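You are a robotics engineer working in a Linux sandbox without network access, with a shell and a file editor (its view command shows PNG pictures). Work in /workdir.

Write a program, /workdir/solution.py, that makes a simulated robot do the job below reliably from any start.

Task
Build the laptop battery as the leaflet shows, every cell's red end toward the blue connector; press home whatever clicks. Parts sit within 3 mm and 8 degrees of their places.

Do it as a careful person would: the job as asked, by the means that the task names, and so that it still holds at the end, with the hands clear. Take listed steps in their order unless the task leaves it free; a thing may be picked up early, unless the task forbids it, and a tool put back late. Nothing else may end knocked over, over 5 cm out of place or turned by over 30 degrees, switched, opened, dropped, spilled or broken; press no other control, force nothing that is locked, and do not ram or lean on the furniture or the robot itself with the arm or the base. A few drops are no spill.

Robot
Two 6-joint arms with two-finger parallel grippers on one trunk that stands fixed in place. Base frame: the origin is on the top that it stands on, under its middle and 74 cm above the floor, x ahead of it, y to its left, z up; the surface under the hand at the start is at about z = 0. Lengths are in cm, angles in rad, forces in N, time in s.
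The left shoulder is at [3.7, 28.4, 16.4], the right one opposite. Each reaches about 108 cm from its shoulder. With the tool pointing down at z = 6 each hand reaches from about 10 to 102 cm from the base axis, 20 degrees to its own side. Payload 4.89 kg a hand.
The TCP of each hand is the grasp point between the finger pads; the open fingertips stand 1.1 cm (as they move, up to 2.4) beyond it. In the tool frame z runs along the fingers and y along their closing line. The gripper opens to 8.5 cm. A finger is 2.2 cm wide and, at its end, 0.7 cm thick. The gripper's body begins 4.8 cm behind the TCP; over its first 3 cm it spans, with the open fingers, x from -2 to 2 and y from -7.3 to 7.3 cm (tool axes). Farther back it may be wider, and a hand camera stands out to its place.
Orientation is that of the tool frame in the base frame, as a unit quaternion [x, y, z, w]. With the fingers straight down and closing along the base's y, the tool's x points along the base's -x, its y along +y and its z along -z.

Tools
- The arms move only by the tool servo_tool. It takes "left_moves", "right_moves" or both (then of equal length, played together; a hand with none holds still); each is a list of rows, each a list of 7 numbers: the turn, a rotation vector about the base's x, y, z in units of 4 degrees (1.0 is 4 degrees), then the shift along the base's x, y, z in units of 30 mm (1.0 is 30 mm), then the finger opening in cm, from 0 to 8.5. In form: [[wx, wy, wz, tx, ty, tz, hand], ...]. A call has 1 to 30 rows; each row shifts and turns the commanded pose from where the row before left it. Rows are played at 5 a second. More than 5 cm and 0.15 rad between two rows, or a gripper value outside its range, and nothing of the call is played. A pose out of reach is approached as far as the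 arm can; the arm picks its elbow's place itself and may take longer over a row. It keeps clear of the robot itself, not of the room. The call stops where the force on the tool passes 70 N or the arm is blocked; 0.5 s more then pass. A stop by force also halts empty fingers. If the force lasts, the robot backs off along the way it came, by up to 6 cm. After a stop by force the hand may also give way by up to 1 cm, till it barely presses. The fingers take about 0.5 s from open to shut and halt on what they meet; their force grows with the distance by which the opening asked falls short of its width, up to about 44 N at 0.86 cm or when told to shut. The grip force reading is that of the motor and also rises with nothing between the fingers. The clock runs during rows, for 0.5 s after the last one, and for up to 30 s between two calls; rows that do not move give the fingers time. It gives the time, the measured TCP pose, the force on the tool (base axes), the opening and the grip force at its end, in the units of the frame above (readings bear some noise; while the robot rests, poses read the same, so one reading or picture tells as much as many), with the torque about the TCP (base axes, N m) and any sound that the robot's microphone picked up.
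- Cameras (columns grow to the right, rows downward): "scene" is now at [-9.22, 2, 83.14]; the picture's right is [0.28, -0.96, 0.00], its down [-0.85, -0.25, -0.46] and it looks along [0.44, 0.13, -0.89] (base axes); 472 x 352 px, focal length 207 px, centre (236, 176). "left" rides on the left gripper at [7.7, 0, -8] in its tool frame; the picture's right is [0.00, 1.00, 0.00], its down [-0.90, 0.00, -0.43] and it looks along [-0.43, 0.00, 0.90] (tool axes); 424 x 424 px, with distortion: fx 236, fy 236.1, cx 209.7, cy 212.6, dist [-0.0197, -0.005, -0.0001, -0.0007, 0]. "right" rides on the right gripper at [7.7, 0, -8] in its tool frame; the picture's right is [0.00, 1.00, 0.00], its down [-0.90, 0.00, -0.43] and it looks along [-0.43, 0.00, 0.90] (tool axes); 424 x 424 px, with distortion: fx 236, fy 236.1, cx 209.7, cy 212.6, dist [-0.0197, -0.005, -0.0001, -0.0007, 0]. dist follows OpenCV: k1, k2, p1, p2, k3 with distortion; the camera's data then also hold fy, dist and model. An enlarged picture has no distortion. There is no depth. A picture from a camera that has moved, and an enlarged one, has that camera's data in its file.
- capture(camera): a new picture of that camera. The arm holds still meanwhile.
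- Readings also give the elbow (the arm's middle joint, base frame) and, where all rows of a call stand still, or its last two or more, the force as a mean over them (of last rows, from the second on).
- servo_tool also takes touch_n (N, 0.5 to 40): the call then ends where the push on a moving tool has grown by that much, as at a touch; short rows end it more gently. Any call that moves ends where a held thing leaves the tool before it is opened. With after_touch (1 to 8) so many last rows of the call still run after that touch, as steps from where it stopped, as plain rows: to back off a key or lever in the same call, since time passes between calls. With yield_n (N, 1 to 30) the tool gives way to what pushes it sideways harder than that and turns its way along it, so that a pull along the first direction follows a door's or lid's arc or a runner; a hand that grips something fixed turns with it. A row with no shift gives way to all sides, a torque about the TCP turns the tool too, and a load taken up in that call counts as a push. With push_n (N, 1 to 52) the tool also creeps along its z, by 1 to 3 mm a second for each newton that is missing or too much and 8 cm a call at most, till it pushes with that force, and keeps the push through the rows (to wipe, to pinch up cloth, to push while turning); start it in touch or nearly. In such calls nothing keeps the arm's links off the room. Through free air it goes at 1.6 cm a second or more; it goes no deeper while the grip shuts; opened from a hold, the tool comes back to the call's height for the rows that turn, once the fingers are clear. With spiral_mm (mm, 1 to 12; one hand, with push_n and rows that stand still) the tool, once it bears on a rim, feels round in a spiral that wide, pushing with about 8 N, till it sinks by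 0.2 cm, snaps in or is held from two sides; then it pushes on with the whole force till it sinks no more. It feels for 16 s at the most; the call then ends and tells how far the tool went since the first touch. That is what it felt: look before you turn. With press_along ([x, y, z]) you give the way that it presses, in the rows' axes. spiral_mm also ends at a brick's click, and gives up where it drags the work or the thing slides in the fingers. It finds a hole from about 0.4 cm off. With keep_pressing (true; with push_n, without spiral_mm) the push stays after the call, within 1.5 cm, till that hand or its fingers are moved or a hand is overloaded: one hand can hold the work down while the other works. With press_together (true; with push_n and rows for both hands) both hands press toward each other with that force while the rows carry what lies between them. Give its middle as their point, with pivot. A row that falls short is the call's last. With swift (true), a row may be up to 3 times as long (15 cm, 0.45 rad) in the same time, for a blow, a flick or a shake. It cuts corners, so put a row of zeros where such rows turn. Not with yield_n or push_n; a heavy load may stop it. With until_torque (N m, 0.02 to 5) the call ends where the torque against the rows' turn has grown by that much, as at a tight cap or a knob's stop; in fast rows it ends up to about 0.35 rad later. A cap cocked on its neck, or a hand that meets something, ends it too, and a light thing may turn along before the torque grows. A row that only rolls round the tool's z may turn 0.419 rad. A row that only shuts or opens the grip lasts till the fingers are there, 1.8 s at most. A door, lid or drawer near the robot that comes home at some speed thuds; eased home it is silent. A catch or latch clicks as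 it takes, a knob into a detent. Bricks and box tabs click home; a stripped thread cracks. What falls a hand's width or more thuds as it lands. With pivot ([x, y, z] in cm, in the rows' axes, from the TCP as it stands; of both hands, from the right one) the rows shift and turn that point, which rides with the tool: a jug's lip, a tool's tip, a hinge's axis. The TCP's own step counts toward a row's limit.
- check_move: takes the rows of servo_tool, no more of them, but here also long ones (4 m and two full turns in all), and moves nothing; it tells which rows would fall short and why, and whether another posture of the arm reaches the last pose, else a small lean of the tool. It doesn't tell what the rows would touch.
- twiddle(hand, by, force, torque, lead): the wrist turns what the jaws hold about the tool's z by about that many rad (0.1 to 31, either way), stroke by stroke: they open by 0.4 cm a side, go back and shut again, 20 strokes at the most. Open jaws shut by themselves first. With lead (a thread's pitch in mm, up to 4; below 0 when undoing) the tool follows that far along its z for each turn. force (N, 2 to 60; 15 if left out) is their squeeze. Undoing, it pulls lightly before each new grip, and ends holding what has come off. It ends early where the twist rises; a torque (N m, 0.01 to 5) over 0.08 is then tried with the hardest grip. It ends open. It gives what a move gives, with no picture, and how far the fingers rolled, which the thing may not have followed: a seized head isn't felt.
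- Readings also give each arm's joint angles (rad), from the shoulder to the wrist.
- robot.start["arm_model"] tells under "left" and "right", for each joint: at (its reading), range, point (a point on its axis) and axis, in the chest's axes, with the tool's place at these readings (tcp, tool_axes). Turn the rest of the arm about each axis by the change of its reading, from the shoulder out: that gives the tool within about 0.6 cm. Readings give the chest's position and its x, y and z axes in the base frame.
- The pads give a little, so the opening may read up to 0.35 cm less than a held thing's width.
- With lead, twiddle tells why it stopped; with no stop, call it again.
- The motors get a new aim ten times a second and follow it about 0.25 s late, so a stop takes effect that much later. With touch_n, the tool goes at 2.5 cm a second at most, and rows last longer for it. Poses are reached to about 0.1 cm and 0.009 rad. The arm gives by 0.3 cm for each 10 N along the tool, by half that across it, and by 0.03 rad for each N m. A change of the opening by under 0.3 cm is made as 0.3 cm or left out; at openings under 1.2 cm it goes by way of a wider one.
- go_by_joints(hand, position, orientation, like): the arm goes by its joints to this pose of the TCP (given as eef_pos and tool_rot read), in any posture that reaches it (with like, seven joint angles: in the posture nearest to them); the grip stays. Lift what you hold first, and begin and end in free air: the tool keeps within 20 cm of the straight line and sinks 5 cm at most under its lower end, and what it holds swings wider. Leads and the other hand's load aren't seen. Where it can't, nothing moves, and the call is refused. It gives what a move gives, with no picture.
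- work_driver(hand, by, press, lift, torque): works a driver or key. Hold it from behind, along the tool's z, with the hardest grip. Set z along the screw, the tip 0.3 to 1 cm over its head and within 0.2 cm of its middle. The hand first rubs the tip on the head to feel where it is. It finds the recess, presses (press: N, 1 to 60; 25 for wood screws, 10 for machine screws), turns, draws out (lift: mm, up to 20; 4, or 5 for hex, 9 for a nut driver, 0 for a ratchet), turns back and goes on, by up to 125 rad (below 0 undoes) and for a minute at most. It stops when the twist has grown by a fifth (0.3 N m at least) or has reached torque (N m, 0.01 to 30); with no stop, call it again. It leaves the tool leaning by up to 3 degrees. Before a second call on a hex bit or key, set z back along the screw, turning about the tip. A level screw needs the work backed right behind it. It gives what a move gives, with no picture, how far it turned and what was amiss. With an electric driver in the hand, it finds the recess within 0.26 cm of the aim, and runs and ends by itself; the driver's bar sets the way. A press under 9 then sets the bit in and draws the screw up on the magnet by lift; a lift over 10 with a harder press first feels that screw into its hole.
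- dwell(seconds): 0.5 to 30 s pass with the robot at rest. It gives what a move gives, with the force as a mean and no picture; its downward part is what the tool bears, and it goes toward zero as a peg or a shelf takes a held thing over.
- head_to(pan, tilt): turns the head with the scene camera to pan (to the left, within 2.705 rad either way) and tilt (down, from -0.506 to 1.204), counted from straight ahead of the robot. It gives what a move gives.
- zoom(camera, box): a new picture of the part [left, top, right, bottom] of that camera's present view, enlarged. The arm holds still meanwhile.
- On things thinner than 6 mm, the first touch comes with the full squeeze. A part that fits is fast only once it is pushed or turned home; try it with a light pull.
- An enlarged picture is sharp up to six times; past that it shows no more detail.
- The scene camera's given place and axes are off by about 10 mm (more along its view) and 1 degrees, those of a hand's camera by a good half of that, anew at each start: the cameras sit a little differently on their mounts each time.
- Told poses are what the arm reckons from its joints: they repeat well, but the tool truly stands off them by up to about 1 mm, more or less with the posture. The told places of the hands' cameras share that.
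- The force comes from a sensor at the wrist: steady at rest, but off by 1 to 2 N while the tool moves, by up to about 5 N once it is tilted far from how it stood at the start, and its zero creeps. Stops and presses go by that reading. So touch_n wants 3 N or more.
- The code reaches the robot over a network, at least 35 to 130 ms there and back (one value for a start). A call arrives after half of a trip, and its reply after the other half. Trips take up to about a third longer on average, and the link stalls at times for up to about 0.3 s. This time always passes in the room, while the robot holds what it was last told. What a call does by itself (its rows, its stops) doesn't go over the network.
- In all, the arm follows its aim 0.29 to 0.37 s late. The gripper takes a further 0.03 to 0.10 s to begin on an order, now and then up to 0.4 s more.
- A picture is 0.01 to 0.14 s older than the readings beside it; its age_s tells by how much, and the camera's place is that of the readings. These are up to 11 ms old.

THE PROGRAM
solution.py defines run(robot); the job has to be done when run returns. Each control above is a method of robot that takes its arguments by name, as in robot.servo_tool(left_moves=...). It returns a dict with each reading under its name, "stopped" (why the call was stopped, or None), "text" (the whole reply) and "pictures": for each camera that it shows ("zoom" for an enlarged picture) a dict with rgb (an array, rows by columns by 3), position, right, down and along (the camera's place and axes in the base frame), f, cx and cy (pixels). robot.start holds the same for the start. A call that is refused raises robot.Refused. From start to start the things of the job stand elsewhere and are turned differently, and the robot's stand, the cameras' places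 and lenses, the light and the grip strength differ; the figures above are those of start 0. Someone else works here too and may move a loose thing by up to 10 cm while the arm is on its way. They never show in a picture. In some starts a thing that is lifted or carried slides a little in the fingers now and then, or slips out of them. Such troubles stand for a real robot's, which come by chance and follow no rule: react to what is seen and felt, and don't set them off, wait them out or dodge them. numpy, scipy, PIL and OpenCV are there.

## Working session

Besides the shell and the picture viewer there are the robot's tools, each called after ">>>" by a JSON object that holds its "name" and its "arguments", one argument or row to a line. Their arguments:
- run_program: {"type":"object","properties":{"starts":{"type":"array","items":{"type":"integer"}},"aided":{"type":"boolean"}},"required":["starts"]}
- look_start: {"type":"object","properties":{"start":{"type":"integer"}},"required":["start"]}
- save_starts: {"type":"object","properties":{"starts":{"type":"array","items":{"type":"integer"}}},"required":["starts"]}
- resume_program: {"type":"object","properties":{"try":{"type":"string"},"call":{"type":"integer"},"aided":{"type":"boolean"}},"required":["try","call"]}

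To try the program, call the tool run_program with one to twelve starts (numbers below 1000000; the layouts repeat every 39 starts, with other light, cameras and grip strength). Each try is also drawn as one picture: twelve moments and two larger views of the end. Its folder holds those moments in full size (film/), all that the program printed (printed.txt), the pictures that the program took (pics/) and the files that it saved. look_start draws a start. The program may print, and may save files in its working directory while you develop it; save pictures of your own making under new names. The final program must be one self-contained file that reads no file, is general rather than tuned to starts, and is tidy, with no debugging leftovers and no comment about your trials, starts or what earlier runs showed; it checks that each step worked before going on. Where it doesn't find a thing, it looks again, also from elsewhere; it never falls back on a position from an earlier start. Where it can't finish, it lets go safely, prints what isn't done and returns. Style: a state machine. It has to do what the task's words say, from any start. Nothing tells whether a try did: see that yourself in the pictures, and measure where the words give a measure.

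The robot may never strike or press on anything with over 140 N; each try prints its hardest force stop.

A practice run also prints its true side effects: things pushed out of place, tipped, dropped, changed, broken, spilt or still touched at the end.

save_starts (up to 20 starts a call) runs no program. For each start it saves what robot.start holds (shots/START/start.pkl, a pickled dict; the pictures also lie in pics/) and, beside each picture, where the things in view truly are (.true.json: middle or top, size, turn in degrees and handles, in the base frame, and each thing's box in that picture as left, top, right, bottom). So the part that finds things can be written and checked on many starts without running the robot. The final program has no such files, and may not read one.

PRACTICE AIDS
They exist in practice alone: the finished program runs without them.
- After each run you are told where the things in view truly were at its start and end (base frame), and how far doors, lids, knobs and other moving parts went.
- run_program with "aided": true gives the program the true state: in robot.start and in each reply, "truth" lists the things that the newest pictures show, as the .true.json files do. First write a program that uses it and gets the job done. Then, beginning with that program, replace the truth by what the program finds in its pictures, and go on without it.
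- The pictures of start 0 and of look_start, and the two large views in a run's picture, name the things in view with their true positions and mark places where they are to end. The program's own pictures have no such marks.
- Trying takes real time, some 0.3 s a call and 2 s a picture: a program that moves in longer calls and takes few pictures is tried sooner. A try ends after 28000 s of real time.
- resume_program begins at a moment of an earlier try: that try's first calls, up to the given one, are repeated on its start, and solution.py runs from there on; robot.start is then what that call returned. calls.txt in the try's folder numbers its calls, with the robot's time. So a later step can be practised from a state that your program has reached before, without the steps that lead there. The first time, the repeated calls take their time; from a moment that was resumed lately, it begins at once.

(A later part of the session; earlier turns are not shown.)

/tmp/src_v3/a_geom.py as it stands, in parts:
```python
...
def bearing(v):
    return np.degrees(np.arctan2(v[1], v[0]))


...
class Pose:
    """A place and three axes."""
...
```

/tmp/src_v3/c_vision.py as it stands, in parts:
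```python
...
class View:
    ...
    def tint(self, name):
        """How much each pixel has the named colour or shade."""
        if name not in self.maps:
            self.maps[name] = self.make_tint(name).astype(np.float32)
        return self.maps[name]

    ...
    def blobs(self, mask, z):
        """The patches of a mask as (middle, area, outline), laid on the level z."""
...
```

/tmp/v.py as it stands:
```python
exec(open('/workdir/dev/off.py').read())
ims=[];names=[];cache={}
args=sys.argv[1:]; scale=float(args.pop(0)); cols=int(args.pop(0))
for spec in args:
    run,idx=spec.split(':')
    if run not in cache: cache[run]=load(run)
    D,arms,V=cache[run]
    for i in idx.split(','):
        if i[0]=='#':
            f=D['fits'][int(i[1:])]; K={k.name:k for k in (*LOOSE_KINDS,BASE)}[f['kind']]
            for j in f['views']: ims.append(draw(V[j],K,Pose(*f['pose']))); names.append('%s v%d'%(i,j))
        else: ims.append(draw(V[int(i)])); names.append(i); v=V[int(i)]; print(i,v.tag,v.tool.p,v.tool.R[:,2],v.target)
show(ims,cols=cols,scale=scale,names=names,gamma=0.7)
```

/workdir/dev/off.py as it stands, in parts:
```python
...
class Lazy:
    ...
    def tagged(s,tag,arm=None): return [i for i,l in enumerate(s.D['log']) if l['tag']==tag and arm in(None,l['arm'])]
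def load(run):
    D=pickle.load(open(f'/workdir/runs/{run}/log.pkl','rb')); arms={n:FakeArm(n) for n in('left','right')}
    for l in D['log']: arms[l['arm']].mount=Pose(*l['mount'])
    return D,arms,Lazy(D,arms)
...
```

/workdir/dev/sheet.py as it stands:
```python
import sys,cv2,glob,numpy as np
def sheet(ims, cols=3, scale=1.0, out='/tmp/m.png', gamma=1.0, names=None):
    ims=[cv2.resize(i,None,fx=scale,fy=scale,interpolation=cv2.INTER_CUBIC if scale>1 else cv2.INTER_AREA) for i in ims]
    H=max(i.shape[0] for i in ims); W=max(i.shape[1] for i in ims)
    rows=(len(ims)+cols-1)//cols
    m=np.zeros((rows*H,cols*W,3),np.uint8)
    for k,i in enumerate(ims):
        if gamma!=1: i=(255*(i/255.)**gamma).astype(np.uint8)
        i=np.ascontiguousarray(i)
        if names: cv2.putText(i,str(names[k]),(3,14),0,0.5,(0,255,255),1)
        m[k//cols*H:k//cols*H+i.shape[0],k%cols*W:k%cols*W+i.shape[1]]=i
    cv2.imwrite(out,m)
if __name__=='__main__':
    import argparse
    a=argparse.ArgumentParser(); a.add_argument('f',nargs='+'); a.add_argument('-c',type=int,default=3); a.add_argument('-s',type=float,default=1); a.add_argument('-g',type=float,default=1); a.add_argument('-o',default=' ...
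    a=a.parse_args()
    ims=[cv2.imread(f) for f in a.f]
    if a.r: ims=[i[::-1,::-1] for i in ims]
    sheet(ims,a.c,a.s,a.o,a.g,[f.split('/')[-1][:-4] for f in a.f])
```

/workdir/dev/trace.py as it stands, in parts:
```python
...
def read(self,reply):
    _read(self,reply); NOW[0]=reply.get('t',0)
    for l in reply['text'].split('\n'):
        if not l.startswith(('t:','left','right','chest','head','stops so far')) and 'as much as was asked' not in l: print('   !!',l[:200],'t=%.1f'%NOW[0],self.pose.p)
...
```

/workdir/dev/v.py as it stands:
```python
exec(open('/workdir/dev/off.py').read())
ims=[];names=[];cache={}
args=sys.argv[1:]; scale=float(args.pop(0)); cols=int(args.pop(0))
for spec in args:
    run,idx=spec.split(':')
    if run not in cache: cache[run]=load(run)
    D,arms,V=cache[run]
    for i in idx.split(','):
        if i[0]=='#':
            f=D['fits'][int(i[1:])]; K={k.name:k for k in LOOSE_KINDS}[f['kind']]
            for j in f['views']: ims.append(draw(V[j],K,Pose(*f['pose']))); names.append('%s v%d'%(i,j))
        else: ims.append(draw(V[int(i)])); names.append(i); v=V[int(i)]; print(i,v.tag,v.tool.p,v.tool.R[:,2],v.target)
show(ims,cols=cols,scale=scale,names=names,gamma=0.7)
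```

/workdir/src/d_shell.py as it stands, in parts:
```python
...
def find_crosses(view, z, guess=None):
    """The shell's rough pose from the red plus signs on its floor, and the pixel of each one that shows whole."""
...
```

>>> {"name": "run_program", "arguments": {
  "starts": [3,9,41,43],
  "aided": true
}}

```text
start 3: the program ran to its end; ended at 1623 s after 1365 calls; force stops 0; side effects: none; picture: runs/024_start3/film.png
truly, at the start (base frame, cm): green battery cell middle [45.7, 35.4, 1.9], turned 155.0 degrees; green battery cell middle [24.7, 41.1, 1.9], turned 22.0 degrees; green battery cell middle [44.1, 40.9, 1.9], turned -14.0 degrees; green battery cell middle [33.2, 28.7, 1.9], turned -90.0 degrees; green battery cell middle [43.0, 27.4, 1.9], turned 19.0 degrees; protection board middle [26.8, 10.5, 2.0], turned -90.0 degrees; cell clamp middle [36.5, -7.5, 2.0], turned -82.0 degrees; cell clamp middle [36.5, -12.7, 2.0], turned -100.0 degrees; cell clamp middle [36.5, -17.9, 2.0], turned -86.0 degrees; connector block middle [46.5, -7.6, 1.6], turned 40.0 degrees; thermal fuse middle [46.7, -23.4, 1.4], turned 153.0 degrees; upper battery shell middle [44.5, 10.5, 1.8], turned -90.0 degrees; battery leaflet middle [61.3, 6.7, 13.3], turned -90.0 degrees; lower battery shell middle [34.8, 10.5, 2.2], turned -90.0 degrees; grey job board middle [35.3, 10.5, 1.0], turned -90.0 degrees
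truly, at the end (base frame, cm): contact plate middle [34.6, 1.2, 2.1], turned -90.0 degrees; green battery cell middle [35.8, 4.6, 2.1], turned -90.0 degrees; green battery cell middle [33.6, 18.4, 2.1], turned -90.0 degrees; green battery cell middle [35.7, 11.5, 2.1], turned -90.0 degrees; connector block middle [45.3, -10.5, 1.6], turned -179.0 degrees; upper battery shell middle [34.9, 10.6, 2.8], turned -90.0 degrees
real 1595 s | 15 seen, off: [] | 21 notes: insert: the part slipped out of the fingers | DROP upper shell back 4 at [-5.56  7.62  4.93] | insert: the part slipped out of the fingers | The battery is built.

start 9: the program ran to its end; ended at 2297 s after 1800 calls; force stops 1, the hardest at 70 N; side effects: none; picture: runs/024_start9/film.png
truly, at the start (base frame, cm): green battery cell middle [38.5, 22.2, 1.9], turned -38.0 degrees; connector block middle [42.3, -11.4, 1.6], turned 82.0 degrees; thermal fuse middle [51.2, -22.5, 0.4], turned -150.0 degrees; upper battery shell middle [39.5, 5.5, 1.8], turned -90.0 degrees; battery leaflet middle [57.4, 2.9, 13.3], turned -93.0 degrees
truly, at the end (base frame, cm): green battery cell middle [30.9, 6.6, 2.1], turned -90.0 degrees; cell clamp middle [33.6, 8.3, 1.2], turned 1.0 degrees; connector block middle [30.6, -5.2, 2.5], turned -90.0 degrees; upper battery shell middle [30.0, 5.7, 2.8], turned -90.0 degrees
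real 2793 s | 16 seen, off: ['14:clamp[-0.1  0.1 -0. ] y0 t180', '15:clamp[-0.  0. -0.] y0 t180'] | 29 notes: The upper shell is not where it was expected. | DROP upper shell back 2 at [0.08 4.86 4.98] | insert: the part slipped out of the fingers | The battery is built.

start 41: the program ran to its end; ended at 453 s after 630 calls; force stops 0; side effects: none; picture: runs/024_start41/film.png
truly, at the start (base frame, cm): green battery cell middle [26.7, 33.7, 1.9], turned -6.0 degrees; green battery cell middle [17.8, 23.9, 1.9], turned 83.0 degrees; green battery cell middle [40.7, 31.7, 1.9], turned -36.0 degrees; green battery cell middle [28.2, 23.7, 1.9], turned -90.0 degrees; green battery cell middle [16.9, 36.4, 1.9], turned -166.0 degrees; green battery cell middle [47.0, 7.2, 0.9], turned 92.0 degrees; protection board middle [21.8, 5.5, 2.0], turned -90.0 degrees; cell clamp middle [31.5, -17.7, 2.0], turned -100.0 degrees; connector block middle [41.7, -13.7, 1.6], turned 141.0 degrees; thermal fuse middle [45.0, -27.5, 0.7], turned 96.0 degrees; upper battery shell middle [38.2, 1.3, 1.8], turned -90.0 degrees; battery leaflet middle [57.6, 2.5, 13.3], turned -88.0 degrees; lower battery shell middle [29.8, 5.5, 2.2], turned -90.0 degrees; grey job board middle [30.3, 5.5, 1.0], turned -90.0 degrees
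truly, at the end (base frame, cm): contact plate middle [23.3, -12.0, 1.9], turned -90.0 degrees; contact plate middle [23.3, -15.8, 1.9], turned -90.0 degrees; contact plate middle [23.3, -19.6, 1.9], turned -90.0 degrees; contact plate middle [23.3, -23.4, 1.9], turned -90.0 degrees; green battery cell middle [26.7, 33.7, 1.9], turned -6.0 degrees; green battery cell middle [17.8, 23.9, 1.9], turned 83.0 degrees; green battery cell middle [40.7, 31.7, 1.9], turned -36.0 degrees; green battery cell middle [28.2, 23.7, 1.9], turned -90.0 degrees; green battery cell middle [16.9, 36.4, 1.9], turned -166.0 degrees; green battery cell middle [47.0, 7.2, 0.9], turned 92.0 degrees; protection board middle [21.8, 5.5, 2.0], turned -90.0 degrees; cell clamp middle [31.5, -12.5, 2.0], turned -82.0 degrees; cell clamp middle [31.5, -17.7, 2.0], turned -100.0 degrees; cell clamp middle [31.5, -22.9, 2.0], turned -86.0 degrees; connector block middle [41.7, -13.7, 1.6], turned 141.0 degrees; thermal fuse middle [45.0, -27.5, 0.7], turned 96.0 degrees
real 399 s | 0 seen, off: [] | 90 notes: inspect: the shell is not where it was | inspect: the shell is not where it was | inspect: the shell is not where it was | Not done: cell at (-7.7, 0.8) cm from the shell's middle; cell at (-0.

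start 43: the program ran to its end; ended at 1597 s after 1328 calls; force stops 0; side effects: none; picture: runs/024_start43/film.png
truly, at the start (base frame, cm): green battery cell middle [47.5, 42.0, 1.9], turned -177.0 degrees; green battery cell middle [22.3, -1.9, 1.9], turned -78.0 degrees; green battery cell middle [21.0, 31.7, 1.7], turned -15.0 degrees; green battery cell middle [46.2, 31.8, 1.9], turned 160.0 degrees; green battery cell middle [32.1, 51.4, 0.9], turned 28.0 degrees; green battery cell middle [42.2, 27.0, 1.9], turned -14.0 degrees; protection board middle [26.8, 10.5, 2.0], turned -90.0 degrees; cell clamp middle [36.5, -7.5, 2.0], turned -82.0 degrees; cell clamp middle [36.5, -12.7, 2.0], turned -100.0 degrees; cell clamp middle [36.5, -17.9, 2.0], turned -86.0 degrees; connector block middle [50.5, -4.6, 1.1], turned -10.0 degrees; thermal fuse middle [55.5, -13.9, 0.4], turned -20.0 degrees; upper battery shell middle [44.5, 10.5, 1.8], turned -90.0 degrees; battery leaflet middle [61.3, 10.5, 13.3], turned -90.0 degrees; lower battery shell middle [34.8, 10.5, 2.2], turned -90.0 degrees; grey job board middle [35.3, 10.5, 1.0], turned -90.0 degrees
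truly, at the end (base frame, cm): green battery cell middle [33.6, 11.5, 2.1], turned -90.0 degrees; green battery cell middle [35.7, 4.6, 2.1], turned -90.0 degrees; green battery cell middle [35.8, 11.5, 2.1], turned -90.0 degrees; connector block middle [35.5, -0.3, 2.5], turned -90.0 degrees; upper battery shell middle [34.9, 10.6, 2.8], turned -90.0 degrees
real 1564 s | 16 seen, off: ['12:board[-0.  -0.   0.1] y0 t180'] | 20 notes: insert: the part slipped out of the fingers | DROP upper shell back 4 at [0.08 9.66 4.92] | insert: the part slipped out of the fingers | The battery is built.
```

```bash
cd /workdir && for s in 3 9 41 43; do echo "=== $s"; grep -v "^\[\|^   " runs/024_start$s/trace.txt | grep -v "slipped out" | uniq -c | cut -c1-150 | head -30; grep -c SHORT runs/024_start$s/trace.txt; done; head -30 runs/024_start41/trace.txt | cut -c1-400
```

```text
=== 3
      1 DROP contact plate back 0 at [-11.06  -0.21   3.56]
      1 DROP contact plate back 0 at [ 9.54 -0.2   3.44]
      1 pick: the cell seems to have moved
      1 The cell is not where it was expected.
      1 DROP cell back 3 at [3.57 5.29 4.35]
      1 DROP cell back 3 at [-7.78  3.05  5.03]
      1 DROP thermal fuse back 2 at [10.81  0.77  4.06]
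      1 The thermal fuse is not where it was expected.
      1 examine: the right arm fell short
      1 The connector at (10.9, 0.6) cm from the shell's middle could not be put in.
      1 SKIPPED connector at (10.9, 0.6) cm from the shell's middle
      1 DROP cell clamp back 2 at [ 1.15 -3.63  4.04]
      1 DROP upper shell back 4 at [-5.56  7.62  4.93]
      1 The battery is built.
1
=== 9
      1 DROP contact plate back 0 at [-4.35 -0.19  3.52]
      1 DROP cell back 2 at [-7.65 -5.23  4.35]
      1 DROP thermal fuse back 3 at [10.87  2.99  4.07]
      1 The cell clamp is not where it was expected.
      1 DROP cell clamp back 0 at [ 1.07 -0.25  4.16]
      1 The cell clamp is not where it was expected.
      2 The cell clamp is not home.
      1 pick: the right arm was stopped: stopped in row 1 (right hand): the force on the tool passed its limit at 70 N (the readings are from after th
      1 The cell clamp at (1.1, -0.2) cm from the shell's middle could not be put in.
      1 SKIPPED cell clamp at (1.1, -0.2) cm from the shell's middle
      1 The cell clamp is not where it was expected.
      6 The cell clamp is not home.
      1 The cell clamp at (7.9, -0.2) cm from the shell's middle could not be put in.
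      1 SKIPPED cell clamp at (7.9, -0.2) cm from the shell's middle
      1 The upper shell is not where it was expected.
      1 DROP upper shell back 2 at [0.08 4.86 4.98]
      1 The battery is built.
0
=== 41
      6 examine: the shell is not where it was
      1 The contact plate at (-11.2, -0.2) cm from the shell's middle could not be put in.
      1 SKIPPED contact plate at (-11.2, -0.2) cm from the shell's middle
      7 examine: the shell is not where it was
      1 The contact plate at (-4.3, -0.2) cm from the shell's middle could not be put in.
      1 SKIPPED contact plate at (-4.3, -0.2) cm from the shell's middle
      7 examine: the shell is not where it was
      1 The contact plate at (2.5, -0.2) cm from the shell's middle could not be put in.
      1 SKIPPED contact plate at (2.5, -0.2) cm from the shell's middle
      7 examine: the shell is not where it was
      1 The contact plate at (9.4, -0.2) cm from the shell's middle could not be put in.
      1 SKIPPED contact plate at (9.4, -0.2) cm from the shell's middle
     54 inspect: the shell is not where it was
      1 Not done: cell at (-7.7, 0.8) cm from the shell's middle; cell at (-0.9, 0.8) cm from the shell's middle; cell at (6.0, 0.8) cm from the shell
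0
=== 43
      1 DROP contact plate back 2 at [-4.35 -1.9   4.19]
      1 examine: the right arm fell short
      1 DROP cell back 0 at [-7.69  0.84  4.5 ]
      1 DROP cell back 0 at [6.01 0.91 4.39]
      1 The cell is not where it was expected.
      1 DROP thermal fuse back 1 at [10.87 -1.58  4.1 ]
      1 DROP connector back 4 at [13.13  5.19  4.4 ]
      1 DROP protection board back 1 at [-0.82  2.25  5.2 ]
      1 The cell clamp is not where it was expected.
      1 DROP cell clamp back 2 at [-5.72 -3.57  4.16]
      1 DROP upper shell back 4 at [0.08 9.66 4.92]
      1 The battery is built.
1
[survey] t=0 call=0 
[calibrate] t=5 call=5 
   mount left [6, 6, 6, 6, 6, 6, 6] rms 0.009 [29.34  2.02  1.05] y90.03
   mount right [6, 6, 6, 6, 6, 6, 6] rms 0.006 [29.42  1.96  0.97] y89.99
[take_stock] t=68 call=58 
   take_in v19 {'plate': 4, 'cell': 5, ' fuse': 1, 'ector': 1, 'board': 1, 'clamp': 3, 'shell': 1}
   take_in v21 {'plate': 4, 'cell': 4, ' fuse': 1, 'ector': 1, 'board': 1, 'clamp': 3, 'shell': 1}
   take_in v22 {'plate': 4, 'cell': 3, 'board': 1}
   take_in v23 {'plate': 4, 'cell': 3, 'board': 1}
   take_in v24 {'plate': 4, 'cell': 2, ' fuse': -1, 'shell': -1}
   take_in v25 {'plate': 4, 'cell': 2, ' fuse': -1, 'shell': -1}
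   leaflet [13.83  3.81  0.  ] 64 clutter [] offset [-0.08  0.06  0.08]
   cell [28.2 23.9  1.9] -89; cell [26.4 34.1  1.5] -1; shell [38.2  5.   1.9] 90; cell [47.1  7.7  0.9] 91;  fuse [ 45.2 -27.4   0.4] 90; ector [ 41.8 -13.7   1.6] 38; clamp [ 31.7 -22.8   2. ] -86; clamp [ 31.7 -17.6   2. ] -99; clamp [ 31.7 -12.4   2. ] -82; shell [38.3  1.3  1.9] -89; cell [17.9 23.8  1.8] 83;  fuse [ 24.4 -12.5   1.4] 179; board [21.9  5.3  2. ] 89
[search] t=84 call=74 contact plate [-11.18  -0.25]
   take_in v26 {'plate': 1, 'cell': 2, ' fuse': -1, 'shell': -1}
   take_in v27 {'plate': 1, 'cell': 2, ' fuse': -1, 'shell': -1}
   take_in v28 {'plate': 1, 'cell': 2, ' fuse': -1, 'clamp': -1, 'shell': -1}
   take_in v29 {'plate': 1, 'cell': 2, ' fuse': -1, 'clamp': -1, 'shell': -1}
   take_in v30 {'plate': 1, 'cell': 2, ' fuse': -1, 'clamp': -1, 'shell': -1}
   take_in v31 {'plate': 1, 'cell': 2, ' fuse': -1, 'clamp': -1, 'shell': -1}
   take_in v32 {'plate': 1, 'cell': 2, ' fuse': -1, 'clamp': -1, 'shell': -1}
   take_in v33 {'plate': 1, 'cell': 2, ' fuse': -1, 'clamp': -1, 'shell': -1}
   take_in v34 {'plate': 1, 'cell': 2, ' fuse': -1, 'clamp': -1, 'shell': -1}
   take_in v35 {'plate': 1, 'cell': 1, ' fuse': -1, 'clamp': -1, 'shell': -1}
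   take_in v36 {'plate': 1, 'cell': 1, ' fuse': -1, 'clamp': -1, 'shell': -1}
   take_in v37 {'plate': 1, ' fuse': -1, 'clamp': -1, 'shell': -1}
   take_in v38 {'plate': 1, ' fuse': -1, 'clamp': -1, 'shell': -1}
   take_in v39 {'plate': 1, ' fuse': -1, 'clamp': -1, 'shell': -1}
   take_in v40 {'plate': 1, ' fuse': -1, 'clamp': -1, 'shell': -1}
   take_in v41 {'plate': 1, ' fuse': -1, 'clamp': -1, 'shell': -1}
```

```bash
cd /workdir && python3 dev/v.py 1 3 024_start41:0,1,2,3; cat > /tmp/t.py <<'E'
exec(open('/workdir/dev/off.py').read())
D,arms,V=load('024_start41')
for a in arms.values(): a.mount=Pose((0,0,0))
for i in V.tagged('survey'):
    v=V[i]; p=find_crosses(v,1.2)[0]; print(i,v.target,p and (p.p,bearing(p.R[:,0])),[(m[:2],round(a,2)) for m,a,_ in v.blobs(v.tint("red") > 0.3, 1.2)])
E
python3 /tmp/t.py
```

```text
0 survey [36.02 36.85 42.  ] [-0.14 -0.   -0.99] None
1 survey [ 35.95 -25.04  41.97] [-0.14 -0.   -0.99] None
2 survey [36.02 36.86 42.  ] [-0.14 -0.   -0.99] [29.73  5.51  1.8 ]
3 calibrate [29.52  7.02 15.39] [ 0.   -0.31 -0.95] [29.59  2.69  1.2 ]
0 None None [(array([13.39, 35.65]), np.float64(1.59)), (array([17.62, 26.22]), np.float64(1.74)), (array([27.92, 20.47]), np.float64(1.43)), (array([29.03, 33.42]), np.float64(1.71)), (array([43.05, 30.03]), np.float64(1.44)), (array([46.82,  9.81]), np.float64(1.84)), (array([69.42, -4.64]), np.float64(0.51)), (array([ 70.59, -15.58]), np.float64(0.35))]
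1 None None [(array([ 20.21, -49.12]), np.float64(0.22)), (array([ 24.84, -58.34]), np.float64(11.63)), (array([ 21.67, -48.29]), np.float64(0.26)), (array([ 22.85, -67.45]), np.float64(0.31)), (array([ 23.07, -52.05]), np.float64(0.15)), (array([ 23.23, -47.97]), np.float64(0.65)), (array([ 23.92, -52.6 ]), np.float64(2.3)), (array([ 25.12, -55.51]), np.float64(0.92)), (array([ 27.97, -50.26]), np.float64(10.15)), (array([ 30.58, -56.71]), np.float64(38.11)), (array([27.62,  5.21]), np.float64(0.17)), (array([27.63, 12.32]), np.float64(0.17)), (array([ 29.08, -46.43]), np.float64(1.25)), (array([ 28.87, -67.94]), np.float64(0.43)), (array([29.82,  5.21]), np.float64(0.17)), (array([ 31.  , -45.26]), np.float64(0.49)), (array([ 32.34, -70.35]), np.float64(0.28)), (array([ 32.17, -66.82]), np.float64(0.18)), (array([ 32.79, -46.43]), np.float64(4.29)), (array([ 32.44, -68.18]), np.float64(0.23)), (array([ 35.01, -66.09]), np.float64(2.27)), (array([ 35.04, -70.65]), np.float64(0.72)), (array([ 35.  , -69.22]), np.float64(0.39)), (array([ 40.46, -66.86]), np.float64(0.37)), (array([ 43.88, -69.58]), np.float64(7.46)), (array([ 51.52, -71.01]), np.float64(133.47)), (array([46.33, 11.78]), np.float64(1.4)), (array([68.7 , -6.99]), np.float64(0.5)), (array([69.2 , 24.97]), np.float64(0.42)), (array([70.83, -6.91]), np.float64(1.3)), (array([69.81, 28.36]), np.float64(0.51)), (array([70.29, 31.82]), np.float64(0.51))]
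2 [29.73  5.51  1.8 ] (array([29.34,  1.93,  1.  ]), np.float64(90.44499382161696)) [(array([17.65, 26.19]), np.float64(1.82)), (array([28.03, 20.56]), np.float64(1.71)), (array([28.54, -3.19]), np.float64(0.32)), (array([28.47,  3.68]), np.float64(0.28)), (array([28.42, 10.57]), np.float64(0.28)), (array([30.68,  3.71]), np.float64(0.31)), (array([30.62, 10.61]), np.float64(0.27)), (array([30.75, -3.19]), np.float64(0.33)), (array([46.21,  9.99]), np.float64(0.61))]
```

View /tmp/m.png

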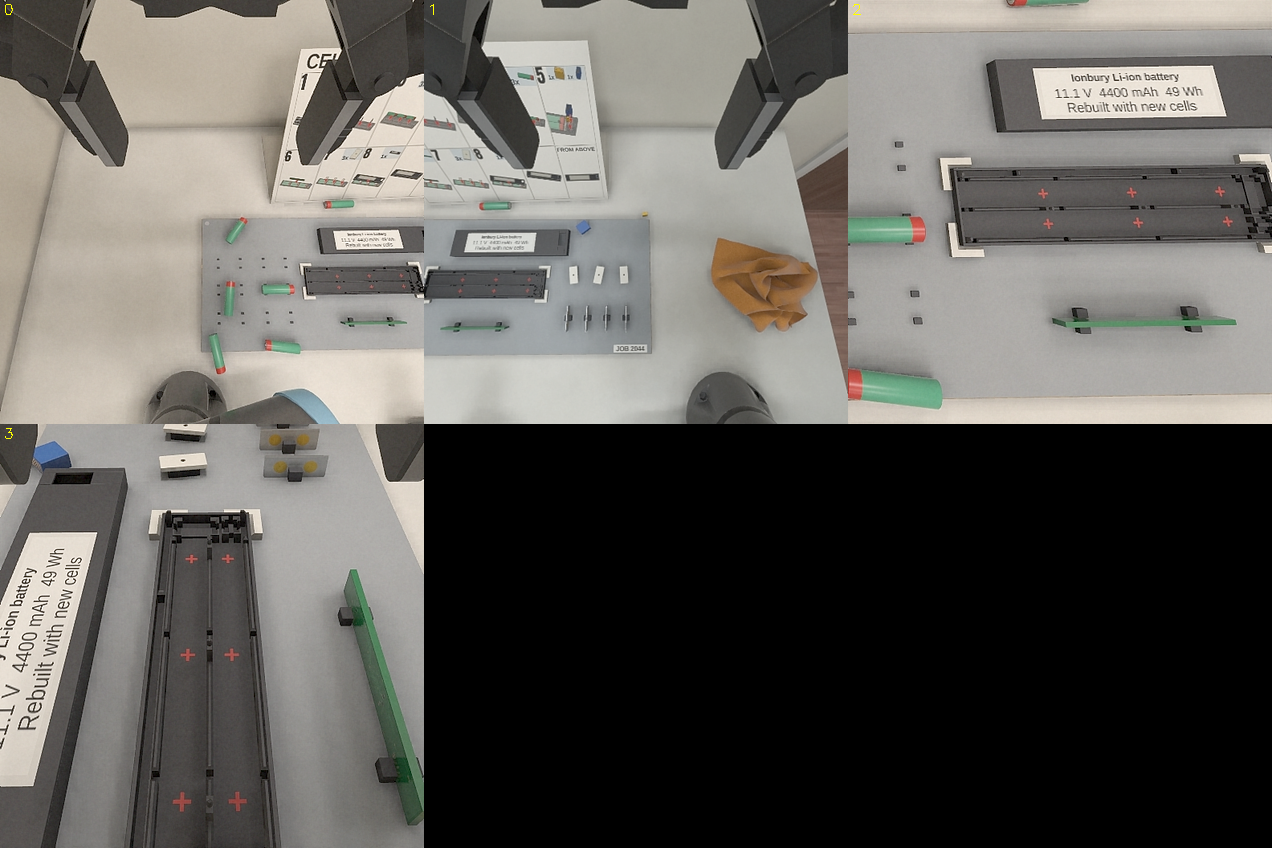

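```bash
cd /workdir && awk '/DROP thermal fuse/{p=1} /SKIPPED connector/{p=0} p' runs/024_start3/trace.txt | grep -v "^   #\|take_in" | cut -c1-170
```

```text
DROP thermal fuse back 2 at [10.81  0.77  4.06]
insert: the part slipped out of the fingers
[recover] t=789 call=641 
   feel (20,) free left [ 0.    0.06 -0.03] F [-0.1 -0.2 -0.3] w 0.6 
[examine] t=794 call=644 thermal fuse [10.88 -1.59]
   shell v135 [34.94 10.53  1.04] y-90.13 d[-0.01  0.01] [34.9, 10.5, 2.2]
   recognise rmal fuse v[137, 138, 139] #261 sup 0.06 [35.53  0.14  2.26] y-88.8 t0.5 R2[ 0.   -0.01  1.  ] T[40.7, -0.9, 1.4] y63 t90
The thermal fuse is not where it was expected.
[search] t=810 call=661 thermal fuse [10.88 -1.59]
[examine] t=813 call=664 thermal fuse [10.88 -1.59]
   recognise rmal fuse v[141, 142, 143] #269 sup 0.90 [40.76 -0.92  1.42] y-117.7 t90.0 R2[-0.  1. -0.] T[40.7, -0.9, 1.4] y63 t90
   plan right None 2.0s
   recognise rmal fuse v[144, 145, 146] #279 sup 0.88 [40.74 -0.93  1.43] y-117.7 t90.0 R2[-0.  1. -0.] T[40.7, -0.9, 1.4] y63 t90
   plan left None 1.2s
[clear_way] t=838 call=685 
[examine] t=838 call=685 thermal fuse [10.88 -1.59]
   recognise rmal fuse v[147, 148, 149] #291 sup 0.92 [40.74 -0.92  1.41] y-117.6 t90.0 R2[-0.  1. -0.] T[40.7, -0.9, 1.4] y63 t90
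   plan right None 1.6s
   recognise rmal fuse v[150, 151, 152] #303 sup 0.95 [40.76 -0.93  1.41] y62.5 t90.0 R2[ 0. -1. -0.] T[40.7, -0.9, 1.4] y63 t90
   plan left None 1.2s
[clear_way] t=868 call=710 
[examine] t=868 call=710 thermal fuse [10.88 -1.59]
   recognise per shell v[153, 154] #307 sup 0.79 [44.55 10.53  1.89] y-90.0 t0.0 R2[ 0. -0.  1.] 
   plan right move cost 9.0 open 7.00 roll 48 z[-0. -0. -1.] 0.5s
[pick] t=884 call=723 
   take w 5.59 (5.60) F [-0.4  0.   1.3]
[set_aside] t=897 call=731 
   feel (4,) touch left [ 0.03 -0.02  0.41] F [-0.1 -0.3  0.5] w 5.59 
[examine] t=908 call=738 thermal fuse [10.88 -1.59]
   recognise rmal fuse v[156, 157, 158] #319 sup 0.94 [40.74 -0.92  1.41] y-117.4 t90.0 R2[ 0.  1. -0.] T[40.7, -0.9, 1.4] y63 t90
   plan right roll cost 4.0 open 2.10 roll -78 z[ 0.61 -0.31 -0.73] 1.0s
[pick] t=920 call=750 
   take w 1.20 (1.20) F [0.  0.4 0.5]
[set_aside] t=932 call=757 
   feel (4,) touch left [-0.02  0.11  0.37] F [ 0.  -0.8  0.3] w 1.2 
[examine] t=946 call=764 thermal fuse [10.88 -1.59]
   SHORT goal [24.52 25.23  9.04] [-0.    0.05 -1.  ] pose [24.76 25.04  9.15] deg 2.5 elbow 42.0 roll -145 F [-0.2  0.1  1.1]
examine: the right arm fell short
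[recover] t=957 call=776 
   feel (20,) free left [ 0.23 -0.19  0.08] F [-0.6 -0.1  0.3] w 8.52 
[examine] t=962 call=779 thermal fuse [10.88 -1.59]
   recognise rmal fuse v[163, 164, 165] #333 sup 0.93 [24.99 21.6   1.76] y89.7 t0.0 R2[ 0. -0.  1.] T[24.9, 21.6, 1.7] y90 t0
   plan left fit cost 0.3 open 1.60 roll -71 z[ 0.  0. -1.] 0.7s
[pick] t=991 call=851 
   take w 0.72 (0.70) F [-0.2  0.6  0.1]
[insert] t=1005 call=858 
   HOLD rmal fuse truth-expected (tool axes) [ 0.08 -0.03  0.05] tilt 0; taken [0.04 0.01 0.03]
   feel (10,) touch left [-0.01 -0.02  0.6 ] F [-0.5  0.5  1.5] w 0.67  in shell [ 0.02 -0.02  0.1 ]
[press] t=1021 call=869 
   feel (5,) touch left [ 0.01 -0.    0.82] F [-0.8  0.5  0.6] w 0.0 
   !! heard: snap t=1028.0 [33.37 -0.33  5.46]
   push snaps 1 F [-2.3  1.1 14.9] dz -0.18
   feel (5,) touch left [ 0.03 -0.01  0.7 ] F [0.2 0.4 0.5] w 0.0 
   heights [0.] snapped True
[check] t=1034 call=878 
[examine] t=1034 call=878 connector [10.88  0.64]
   shell v168 [34.94 10.5   1.04] y-89.92 d[0.03 0.  ] [34.9, 10.5, 2.2]
   recognise connector v[170, 171, 172] #345 sup 0.91 [46.58 -7.58  1.65] y173.2 t90.0 R2[-1.  0. -0.] T[46.5, -7.6, 1.6] y8 t90
   plan right move cost 10.0 open 3.30 roll 0 z[-0.  0. -1.] 0.8s
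[pick] t=1053 call=898 
   take w 2.40 (2.40) F [-0.4  0.   1.9]
[set_aside] t=1064 call=905 
   feel (4,) touch left [0.03 0.01 0.43] F [-0.3  0.1  1.9] w 2.4 
[examine] t=1075 call=912 connector [10.88  0.64]
   recognise connector v[174, 175, 176] #355 sup 0.86 [ 45.42 -10.47   1.66] y-110.8 t90.0 R2[-1. -0. -0.] T[45.3, -10.5, 1.6] y7 t90
   plan right move cost 10.0 open 3.30 roll -23 z[ 0. -0. -1.] 0.9s
[pick] t=1082 call=922 
   take w 2.40 (2.40) F [-0.4  0.   1.1]
[set_aside] t=1094 call=929 
   feel (4,) touch left [-0.02  0.03  0.42] F [-0.2  0.1  1.3] w 2.4 
[examine] t=1105 call=936 connector [10.88  0.64]
   recognise connector v[178, 179, 180] #365 sup 0.89 [ 45.37 -10.45   1.66] y134.7 t90.0 R2[-1.  0. -0.] T[45.3, -10.5, 1.6] y7 t90
   plan right move cost 10.0 open 3.30 roll -23 z[-0.  0. -1.] 0.9s
[pick] t=1112 call=946 
   take w 2.40 (2.40) F [-0.1 -0.1  1.1]
[set_aside] t=1123 call=953 
   feel (4,) touch left [ 0.06 -0.07  0.42] F [-0.3  0.1  1.8] w 2.4 
[examine] t=1134 call=960 connector [10.88  0.64]
   recognise connector v[182, 183, 184] #375 sup 0.95 [ 45.39 -10.56   1.67] y138.9 t90.0 R2[-1.  0. -0.] T[45.3, -10.6, 1.6] y7 t90
   plan right move cost 10.0 open 3.30 roll -23 z[-0.  0. -1.] 0.8s
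[pick] t=1141 call=970 
   take w 2.40 (2.40) F [-0.1  0.1  1.2]
[set_aside] t=1152 call=977 
   feel (4,) touch left [ 0.08 -0.05  0.48] F [0.5 0.2 1.5] w 2.4 
[examine] t=1163 call=984 connector [10.88  0.64]
   recognise connector v[186, 187, 188] #385 sup 0.82 [ 45.44 -10.51   1.66] y29.1 t90.0 R2[-1.  0.  0.] T[45.3, -10.5, 1.6] y7 t90
   plan right move cost 10.0 open 3.30 roll -23 z[-0.  0. -1.] 0.9s
[pick] t=1170 call=994 
   take w 2.40 (2.40) F [-0.1 -0.4  1.2]
[set_aside] t=1182 call=1002 
   feel (4,) touch left [0.06 0.07 0.41] F [ 0.  -0.2  1.2] w 2.4 
[examine] t=1195 call=1011 connector [10.88  0.64]
   recognise connector v[190, 191, 192] #395 sup 0.87 [ 45.44 -10.4    1.69] y-119.5 t90.0 R2[-1. -0. -0.] T[45.4, -10.4, 1.6] y7 t90
   plan right move cost 10.0 open 3.30 roll -23 z[-0. -0. -1.] 0.8s
[pick] t=1203 call=1021 
   take w 2.40 (2.40) F [0.  0.1 1.2]
[set_aside] t=1214 call=1028 
   feel (4,) touch left [-0.01  0.08  0.46] F [-0.1 -0.6  1.6] w 2.4 
[examine] t=1224 call=1035 connector [10.88  0.64]
   recognise connector v[194, 195, 196] #405 sup 0.93 [ 45.39 -10.4    1.67] y-107.9 t90.0 R2[-1. -0. -0.] T[45.3, -10.4, 1.6] y7 t90
   plan right move cost 10.0 open 3.30 roll -23 z[ 0. -0. -1.] 0.9s
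[pick] t=1232 call=1045 
   take w 2.40 (2.40) F [-0.3 -0.1  1.6]
[set_aside] t=1246 call=1055 
   feel (4,) touch left [0.   0.01 0.42] F [-0.9 -0.1  1.7] w 2.4 
The connector at (10.9, 0.6) cm from the shell's middle could not be put in.
```

```bash
cd /workdir && awk '/DROP cell clamp/{p=1} /SKIPPED cell clamp at \(7/{p=0} p' runs/024_start9/trace.txt | grep -v "^   #\|take_in" | cut -c1-170 | head -130; grep SHORT runs/024_*/trace.txt
```

```text
DROP cell clamp back 0 at [ 1.07 -0.25  4.16]
insert: the part slipped out of the fingers
[recover] t=1219 call=962 
   feel (20,) free left [0.   0.02 0.04] F [-0.1  0.1 -1.1] w 0.6 
[examine] t=1224 call=965 cell clamp [ 1.08 -0.25]
   shell v173 [29.88  5.65  1.09] y-90.07 d[-0.   -0.01] [29.9, 5.6, 2.2]
   recognise ell clamp v[175, 176] #369 sup 0.02 [29.42  3.69  2.73] y-102.3 t47.0 R2[0.7  0.21 0.68] T[24.4, 5.1, 1.2] y-106 t180
The cell clamp is not where it was expected.
[search] t=1232 call=977 cell clamp [ 1.08 -0.25]
[examine] t=1237 call=983 cell clamp [ 1.08 -0.25]
   recognise ell clamp v[179, 180] #381 sup 0.83 [24.37  5.18  1.26] y-106.2 t0.0 R2[-0. -0.  1.] T[24.4, 5.1, 1.2] y-106 t180
   plan right fit cost 0.0 open 2.70 roll -69 z[-0.  0. -1.] grounded 1.6s
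[pick] t=1242 call=990 
   feel (4,) touch left [0.02 0.11 0.28] F [-0.4  0.1  0.1] w 2.71 
   take w 1.60 (1.60) F [-0.5 -0.4  2.4]
[insert] t=1256 call=998 
   HOLD ell clamp truth-expected (tool axes) [0.01 0.   0.11] tilt 179; taken [0.   0.02 0.03]
   feel (8,) touch left [0.   0.   0.36] F [-0.2  0.1  0.8] w 1.6  in shell [ 0.01 -0.   -0.06]
[press] t=1270 call=1007 
   feel (5,) touch left [-0.02  0.    0.63] F [-0.3  0.2  0.4] w 0.0 
   push snaps 0 F [-10.  -12.   51.2] dz -0.06
   feel (5,) touch left [0.01 0.03 0.65] F [-0.2  0.6  0.1] w 0.0 
   heights [-0.05] snapped False
[check] t=1290 call=1022 
The cell clamp is not home.
[examine] t=1290 call=1022 cell clamp [ 1.08 -0.25]
   shell v183 [29.9   5.68  1.09] y-89.93 d[-0.03  0.02] [29.9, 5.6, 2.2]
   recognise ell clamp v[185, 186] #392 sup 0.95 [29.68  4.61  3.34] y90.2 t1.0 R2[-0.01  0.02  1.  ] T[29.7, 4.6, 3.2] y-90 t180
   plan right fit cost 0.0 open 2.70 roll -47 z[-0.02 -0.01 -1.  ] grounded 0.9s
[pick] t=1298 call=1035 
   feel (4,) touch left [0.03 0.   0.24] F [-0.1 -0.4  0.1] w 2.68 
   take w 1.60 (1.60) F [-0.6 -1.8  3.8]
[insert] t=1311 call=1043 
   shell v188 [29.89  5.67  1.09] y-90.11 d[ 0.01 -0.01] [29.9, 5.6, 2.2]
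   HOLD ell clamp truth-expected (tool axes) [ 0.09 -0.06  0.07] tilt 179; taken [ 0.03 -0.    0.01]
   feel (8,) touch left [0.03 0.01 0.41] F [-0.1  0.   0.7] w 1.6  in shell [-0.02  0.03 -0.01]
[press] t=1333 call=1062 
   feel (5,) touch left [0.   0.02 0.68] F [-0.1  0.1  0.2] w 0.0 
   push snaps 0 F [-9.8 -8.5 51. ] dz -0.09
   feel (5,) touch left [0.05 0.01 0.67] F [-0.1  0.4 -0.1] w 0.0 
   heights [-0.03] snapped False
[check] t=1353 call=1077 
The cell clamp is not home.
[examine] t=1353 call=1077 cell clamp [ 1.08 -0.25]
   shell v191 [29.89  5.68  1.09] y-90.00 d[-0.01 -0.01] [29.9, 5.6, 2.2]
   recognise ell clamp v[193, 194] #404 sup 0.88 [29.71  4.56  3.46] y-90.5 t6.0 R2[-0.01 -0.1   0.99] T[29.7, 4.5, 3.2] y-90 t180
   plan right fit cost 0.0 open 2.70 roll -46 z[-0.1   0.01 -0.99] grounded 0.9s
[pick] t=1361 call=1090 
   feel (4,) touch left [-0.02  0.01  0.18] F [ 0.  -0.2  0.7] w 2.71 
   !! stopped in row 1 (right hand): the force on the tool passed its limit at 70 N (the readings are from after the stop); the commanded pose is now the measured one t=1
   take w 1.99 (1.60) F [ 0.2  0.3 -0.1]
pick: the right arm was stopped: stopped in row 1 (right hand): the force on the tool passed its limit at 70 N (the readings are from after the stop); the commanded pose 
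[recover] t=1370 call=1096 
   feel (20,) free left [0.07 0.06 0.01] F [ 0.   0.2 -1.2] w 2.59 
[examine] t=1374 call=1098 cell clamp [ 1.08 -0.25]
   recognise ell clamp v[196, 197] #417 sup 0.95 [ 31.53 -22.82   2.08] y93.9 t0.0 R2[-0.  0.  1.] T[31.5, -22.9, 2.0] y-86 t0
   plan right fit cost 0.0 open 2.70 roll -8 z[-0. -0. -1.] 1.0s
[pick] t=1378 call=1105 
   take w 1.60 (1.60) F [-0.1  0.1 -0.1]
[insert] t=1390 call=1112 
   HOLD ell clamp truth-expected (tool axes) [-0.03  0.    0.06] tilt 3; taken [-0.04  0.04 -0.04]
   feel (8,) touch left [0.   0.02 0.77] F [-0.2 -0.1  0.1] w 1.6  in shell [-0.03  0.01  0.35]
   feel (8,) touch left [0.04 0.02 0.79] F [-0.2 -0.1  0.1] w 1.6  in shell [-0.01 -0.04  0.37]
   feel (8,) touch left [-0.01  0.03  1.07] F [-0.2  0.1 -0.3] w 1.6  in shell [-0.03  0.07  0.65]
   feel (8,) touch left [ 0.03 -0.04  0.75] F [-0.7 -0.2  0.3] w 1.6  in shell [-0.05  0.04  0.33]
   feel (8,) touch left [ 0.06 -0.03  1.07] F [ 0.1  0.2 -0.2] w 1.6  in shell [0.12 0.07 0.65]
   feel (8,) touch left [-0.07  0.01  1.08] F [-0.1  0.   0. ] w 1.6  in shell [-0.08 -0.15  0.66]
   feel (8,) touch left [ 0.01 -0.02  0.76] F [-0.5 -0.6  0.2] w 1.6  in shell [-0.07  0.09  0.34]
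   feel (8,) touch left [-0.01  0.07  0.73] F [0.  0.8 0.6] w 1.6  in shell [ 0.02 -0.09  0.31]
   feel (8,) touch left [0.07 0.02 0.72] F [-0.1  0.6  0.1] w 1.6  in shell [0.07 0.17 0.3 ]
   feel (8,) touch left [0.05 0.03 0.75] F [-0.5  0.4  0.5] w 1.6  in shell [-0.02  0.06  0.33]
   feel (8,) touch left [ 0.05 -0.01  0.72] F [-0.6  0.2 -0.2] w 1.6  in shell [0.01 0.05 0.3 ]
   feel (8,) touch left [-0.01 -0.    1.06] F [ 0.1  0.3 -0.1] w 1.6  in shell [ 0.   -0.18  0.64]
   feel (8,) touch left [0.01 0.04 1.06] F [0.  0.1 0.2] w 1.6  in shell [-0.04  0.18  0.64]
   feel (8,) touch left [-0.02  0.02  1.05] F [0.  0.3 0.7] w 1.6  in shell [-0.01 -0.1   0.63]
   feel (8,) touch left [-0.06  0.05  1.06] F [-0.1  0.4  0.3] w 1.6  in shell [-0.06 -0.15  0.64]
   feel (8,) touch left [-0.02  0.04  0.74] F [-0.4  0.3  0.3] w 1.6  in shell [-0.05  0.07  0.32]
   feel (8,) touch left [0.03 0.01 0.73] F [-0.6  0.7  0.4] w 1.6  in shell [0.01 0.12 0.31]
   feel (8,) touch left [ 0.03 -0.04  0.74] F [-0.8 -0.4  0.4] w 1.6  in shell [-0.05  0.03  0.32]
   feel (8,) touch left [-0.03  0.06  1.07] F [-0.5  0.1  0.1] w 1.6  in shell [-0.15 -0.03  0.65]
   feel (8,) touch left [0.01 0.03 0.73] F [-0.5  0.5  0.2] w 1.6  in shell [0.05 0.01 0.31]
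   feel (8,) touch left [0.03 0.09 0.72] F [-0.2  0.4  0.3] w 1.6  in shell [-0.    0.03  0.3 ]
   feel (8,) touch left [0.03 0.08 0.8 ] F [-0.6  0.   0.8] w 1.6  in shell [-0.26  0.03  0.38]
   feel (8,) touch left [-0.01  0.1   0.72] F [-0.7  3.1  0.1] w 1.6  in shell [ 0.08 -0.01  0.3 ]
   !! stopped in row 7 (right hand): the held thing left the tool; the commanded pose is now the measured one t=1551.2 [36.15 15.74 12.63]
insert: the part slipped out of the fingers
[recover] t=1551 call=1236 
The cell clamp at (1.1, -0.2) cm from the shell's middle could not be put in.
SKIPPED cell clamp at (1.1, -0.2) cm from the shell's middle
[examine] t=1552 call=1237 cell clamp [ 7.95 -0.25]
   shell v201 [29.92  5.53  1.09] y-90.04 d[0.15 0.03] [29.9, 5.5, 2.2]
   recognise ell clamp v[203, 204] #422 sup 0.00 [35.94 15.72  1.29] y90.0 t2.7 R2[-0.01  0.05  1.  ] T[29.7, 11.3, 3.2] y-90 t0
The cell clamp is not where it was expected.
[examine] t=1560 call=1249 cell clamp [ 7.95 -0.25]
   recognise ell clamp v[205, 206] #429 sup 0.97 [29.62  4.41  3.34] y90.0 t1.5 R2[0.02 0.02 1.  ] T[29.6, 4.4, 3.2] y-90 t180
   plan right fit cost 0.0 open 2.70 roll 132 z[-0.02  0.02 -1.  ] grounded 1.2s
[pick] t=1564 call=1256 
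   feel (4,) touch left [-0.08 -0.02  0.29] F [-0.3  0.3  0.3] w 2.71 
   take w 1.60 (1.60) F [-0.5 -0.7  2.6]
[insert] t=1582 call=1264 
   shell v208 [29.89  5.54  1.09] y-90.11 d[-0.01 -0.03] [29.9, 5.5, 2.2]
   HOLD ell clamp truth-expected (tool axes) [-0.16  0.06  0.07] tilt 178; taken [-0.02  0.05  0.  ]
   feel (8,) touch left [-0.03 -0.02  0.4 ] F [-0.1  0.5  0.7] w 1.6  in shell [ 0.02 -0.04 -0.02]
[press] t=1611 call=1285 
   feel (5,) touch left [ 0.   -0.    0.64] F [-0.2  0.6  0.9] w 0.0 
   push snaps 0 F [-10.5  -6.3  51.1] dz -0.05
   feel (5,) touch left [0.02 0.02 0.67] F [-0.7 -0.1  0.7] w 0.0 
   heights [-0.03] snapped False
[check] t=1630 call=1299 
The cell clamp is not home.
[examine] t=1630 call=1299 cell clamp [ 7.95 -0.25]
   shell v211 [29.94  5.6   1.09] y-90.07 d[-0.07  0.04] [29.9, 5.5, 2.2]
   recognise ell clamp v[213, 214] #441 sup 0.90 [29.71 -2.41  3.44] y-90.2 t6.8 R2[ 0.04 -0.11  0.99] T[29.7, -2.4, 3.2] y90 t180
   plan right fit cost 0.0 open 2.70 roll 139 z[-0.11 -0.04 -0.99] grounded 1.2s
[pick] t=1639 call=1312 
   take w 1.60 (1.60) F [-1.   1.8  6.2]
[insert] t=1656 call=1319 
   shell v216 [29.93  5.58  1.09] y-90.00 d[ 0.02 -0.01] [29.9, 5.5, 2.2]
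   HOLD ell clamp truth-expected (tool axes) [-0.08 -0.09  0.21] tilt 173; taken [-0.01 -0.01 -0.06]
   feel (8,) touch left [-0.01  0.02  0.77] F [-0.6  0.6  1.2] w 1.6  in shell [-0.02 -0.    0.35]
   feel (8,) touch left [0.07 0.04 0.78] F [-0.1  0.2  0.7] w 1.6  in shell [-0.04 -0.03  0.36]
   feel (8,) touch left [-0.07 -0.03  0.75] F [-0.3  0.6  0.4] w 1.6  in shell [0.03 0.03 0.33]
   feel (8,) touch left [ 0.01 -0.03  0.76] F [-0.2  0.4  0.8] w 1.6  in shell [-0.05  0.02  0.34]
   feel (8,) touch left [0.02 0.02 0.74] F [-0.2  0.7  0.7] w 1.6  in shell [0.07 0.03 0.32]
   feel (8,) touch left [ 0.02 -0.    0.99] F [ 0.  -0.1  0.1] w 1.6  in shell [-0.09 -0.08  0.57]
   feel (8,) touch left [-0.06  0.02  0.96] F [-0.6  0.5  0.3] w 1.6  in shell [-0.11  0.04  0.54]
   feel (8,) touch left [0.08 0.04 0.75] F [-0.5  0.5  1.1] w 1.6  in shell [0.06 0.   0.33]
   feel (8,) touch left [0.04 0.02 0.96] F [-0.6  0.   0.3] w 1.6  in shell [0.07 0.12 0.54]
   feel (8,) touch left [0.   0.01 0.74] F [-0.3  0.4  1.1] w 1.6  in shell [-0.02  0.02  0.32]
   feel (8,) touch left [0.05 0.03 0.75] F [-0.3  0.5  1. ] w 1.6  in shell [-0.02  0.04  0.33]
runs/024_start3/trace.txt:   SHORT goal [24.52 25.23  9.04] [-0.    0.05 -1.  ] pose [24.76 25.04  9.15] deg 2.5 elbow 42.0 roll -145 F [-0.2  0.1  1.1]
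runs/024_start43/trace.txt:   SHORT goal [24.18 25.13  9.91] [-0.01  0.05 -1.  ] pose [24.37 25.04 10.09] deg 2.0 elbow 42.2 roll -140 F [ 0.9  0.1 -0.6]
```

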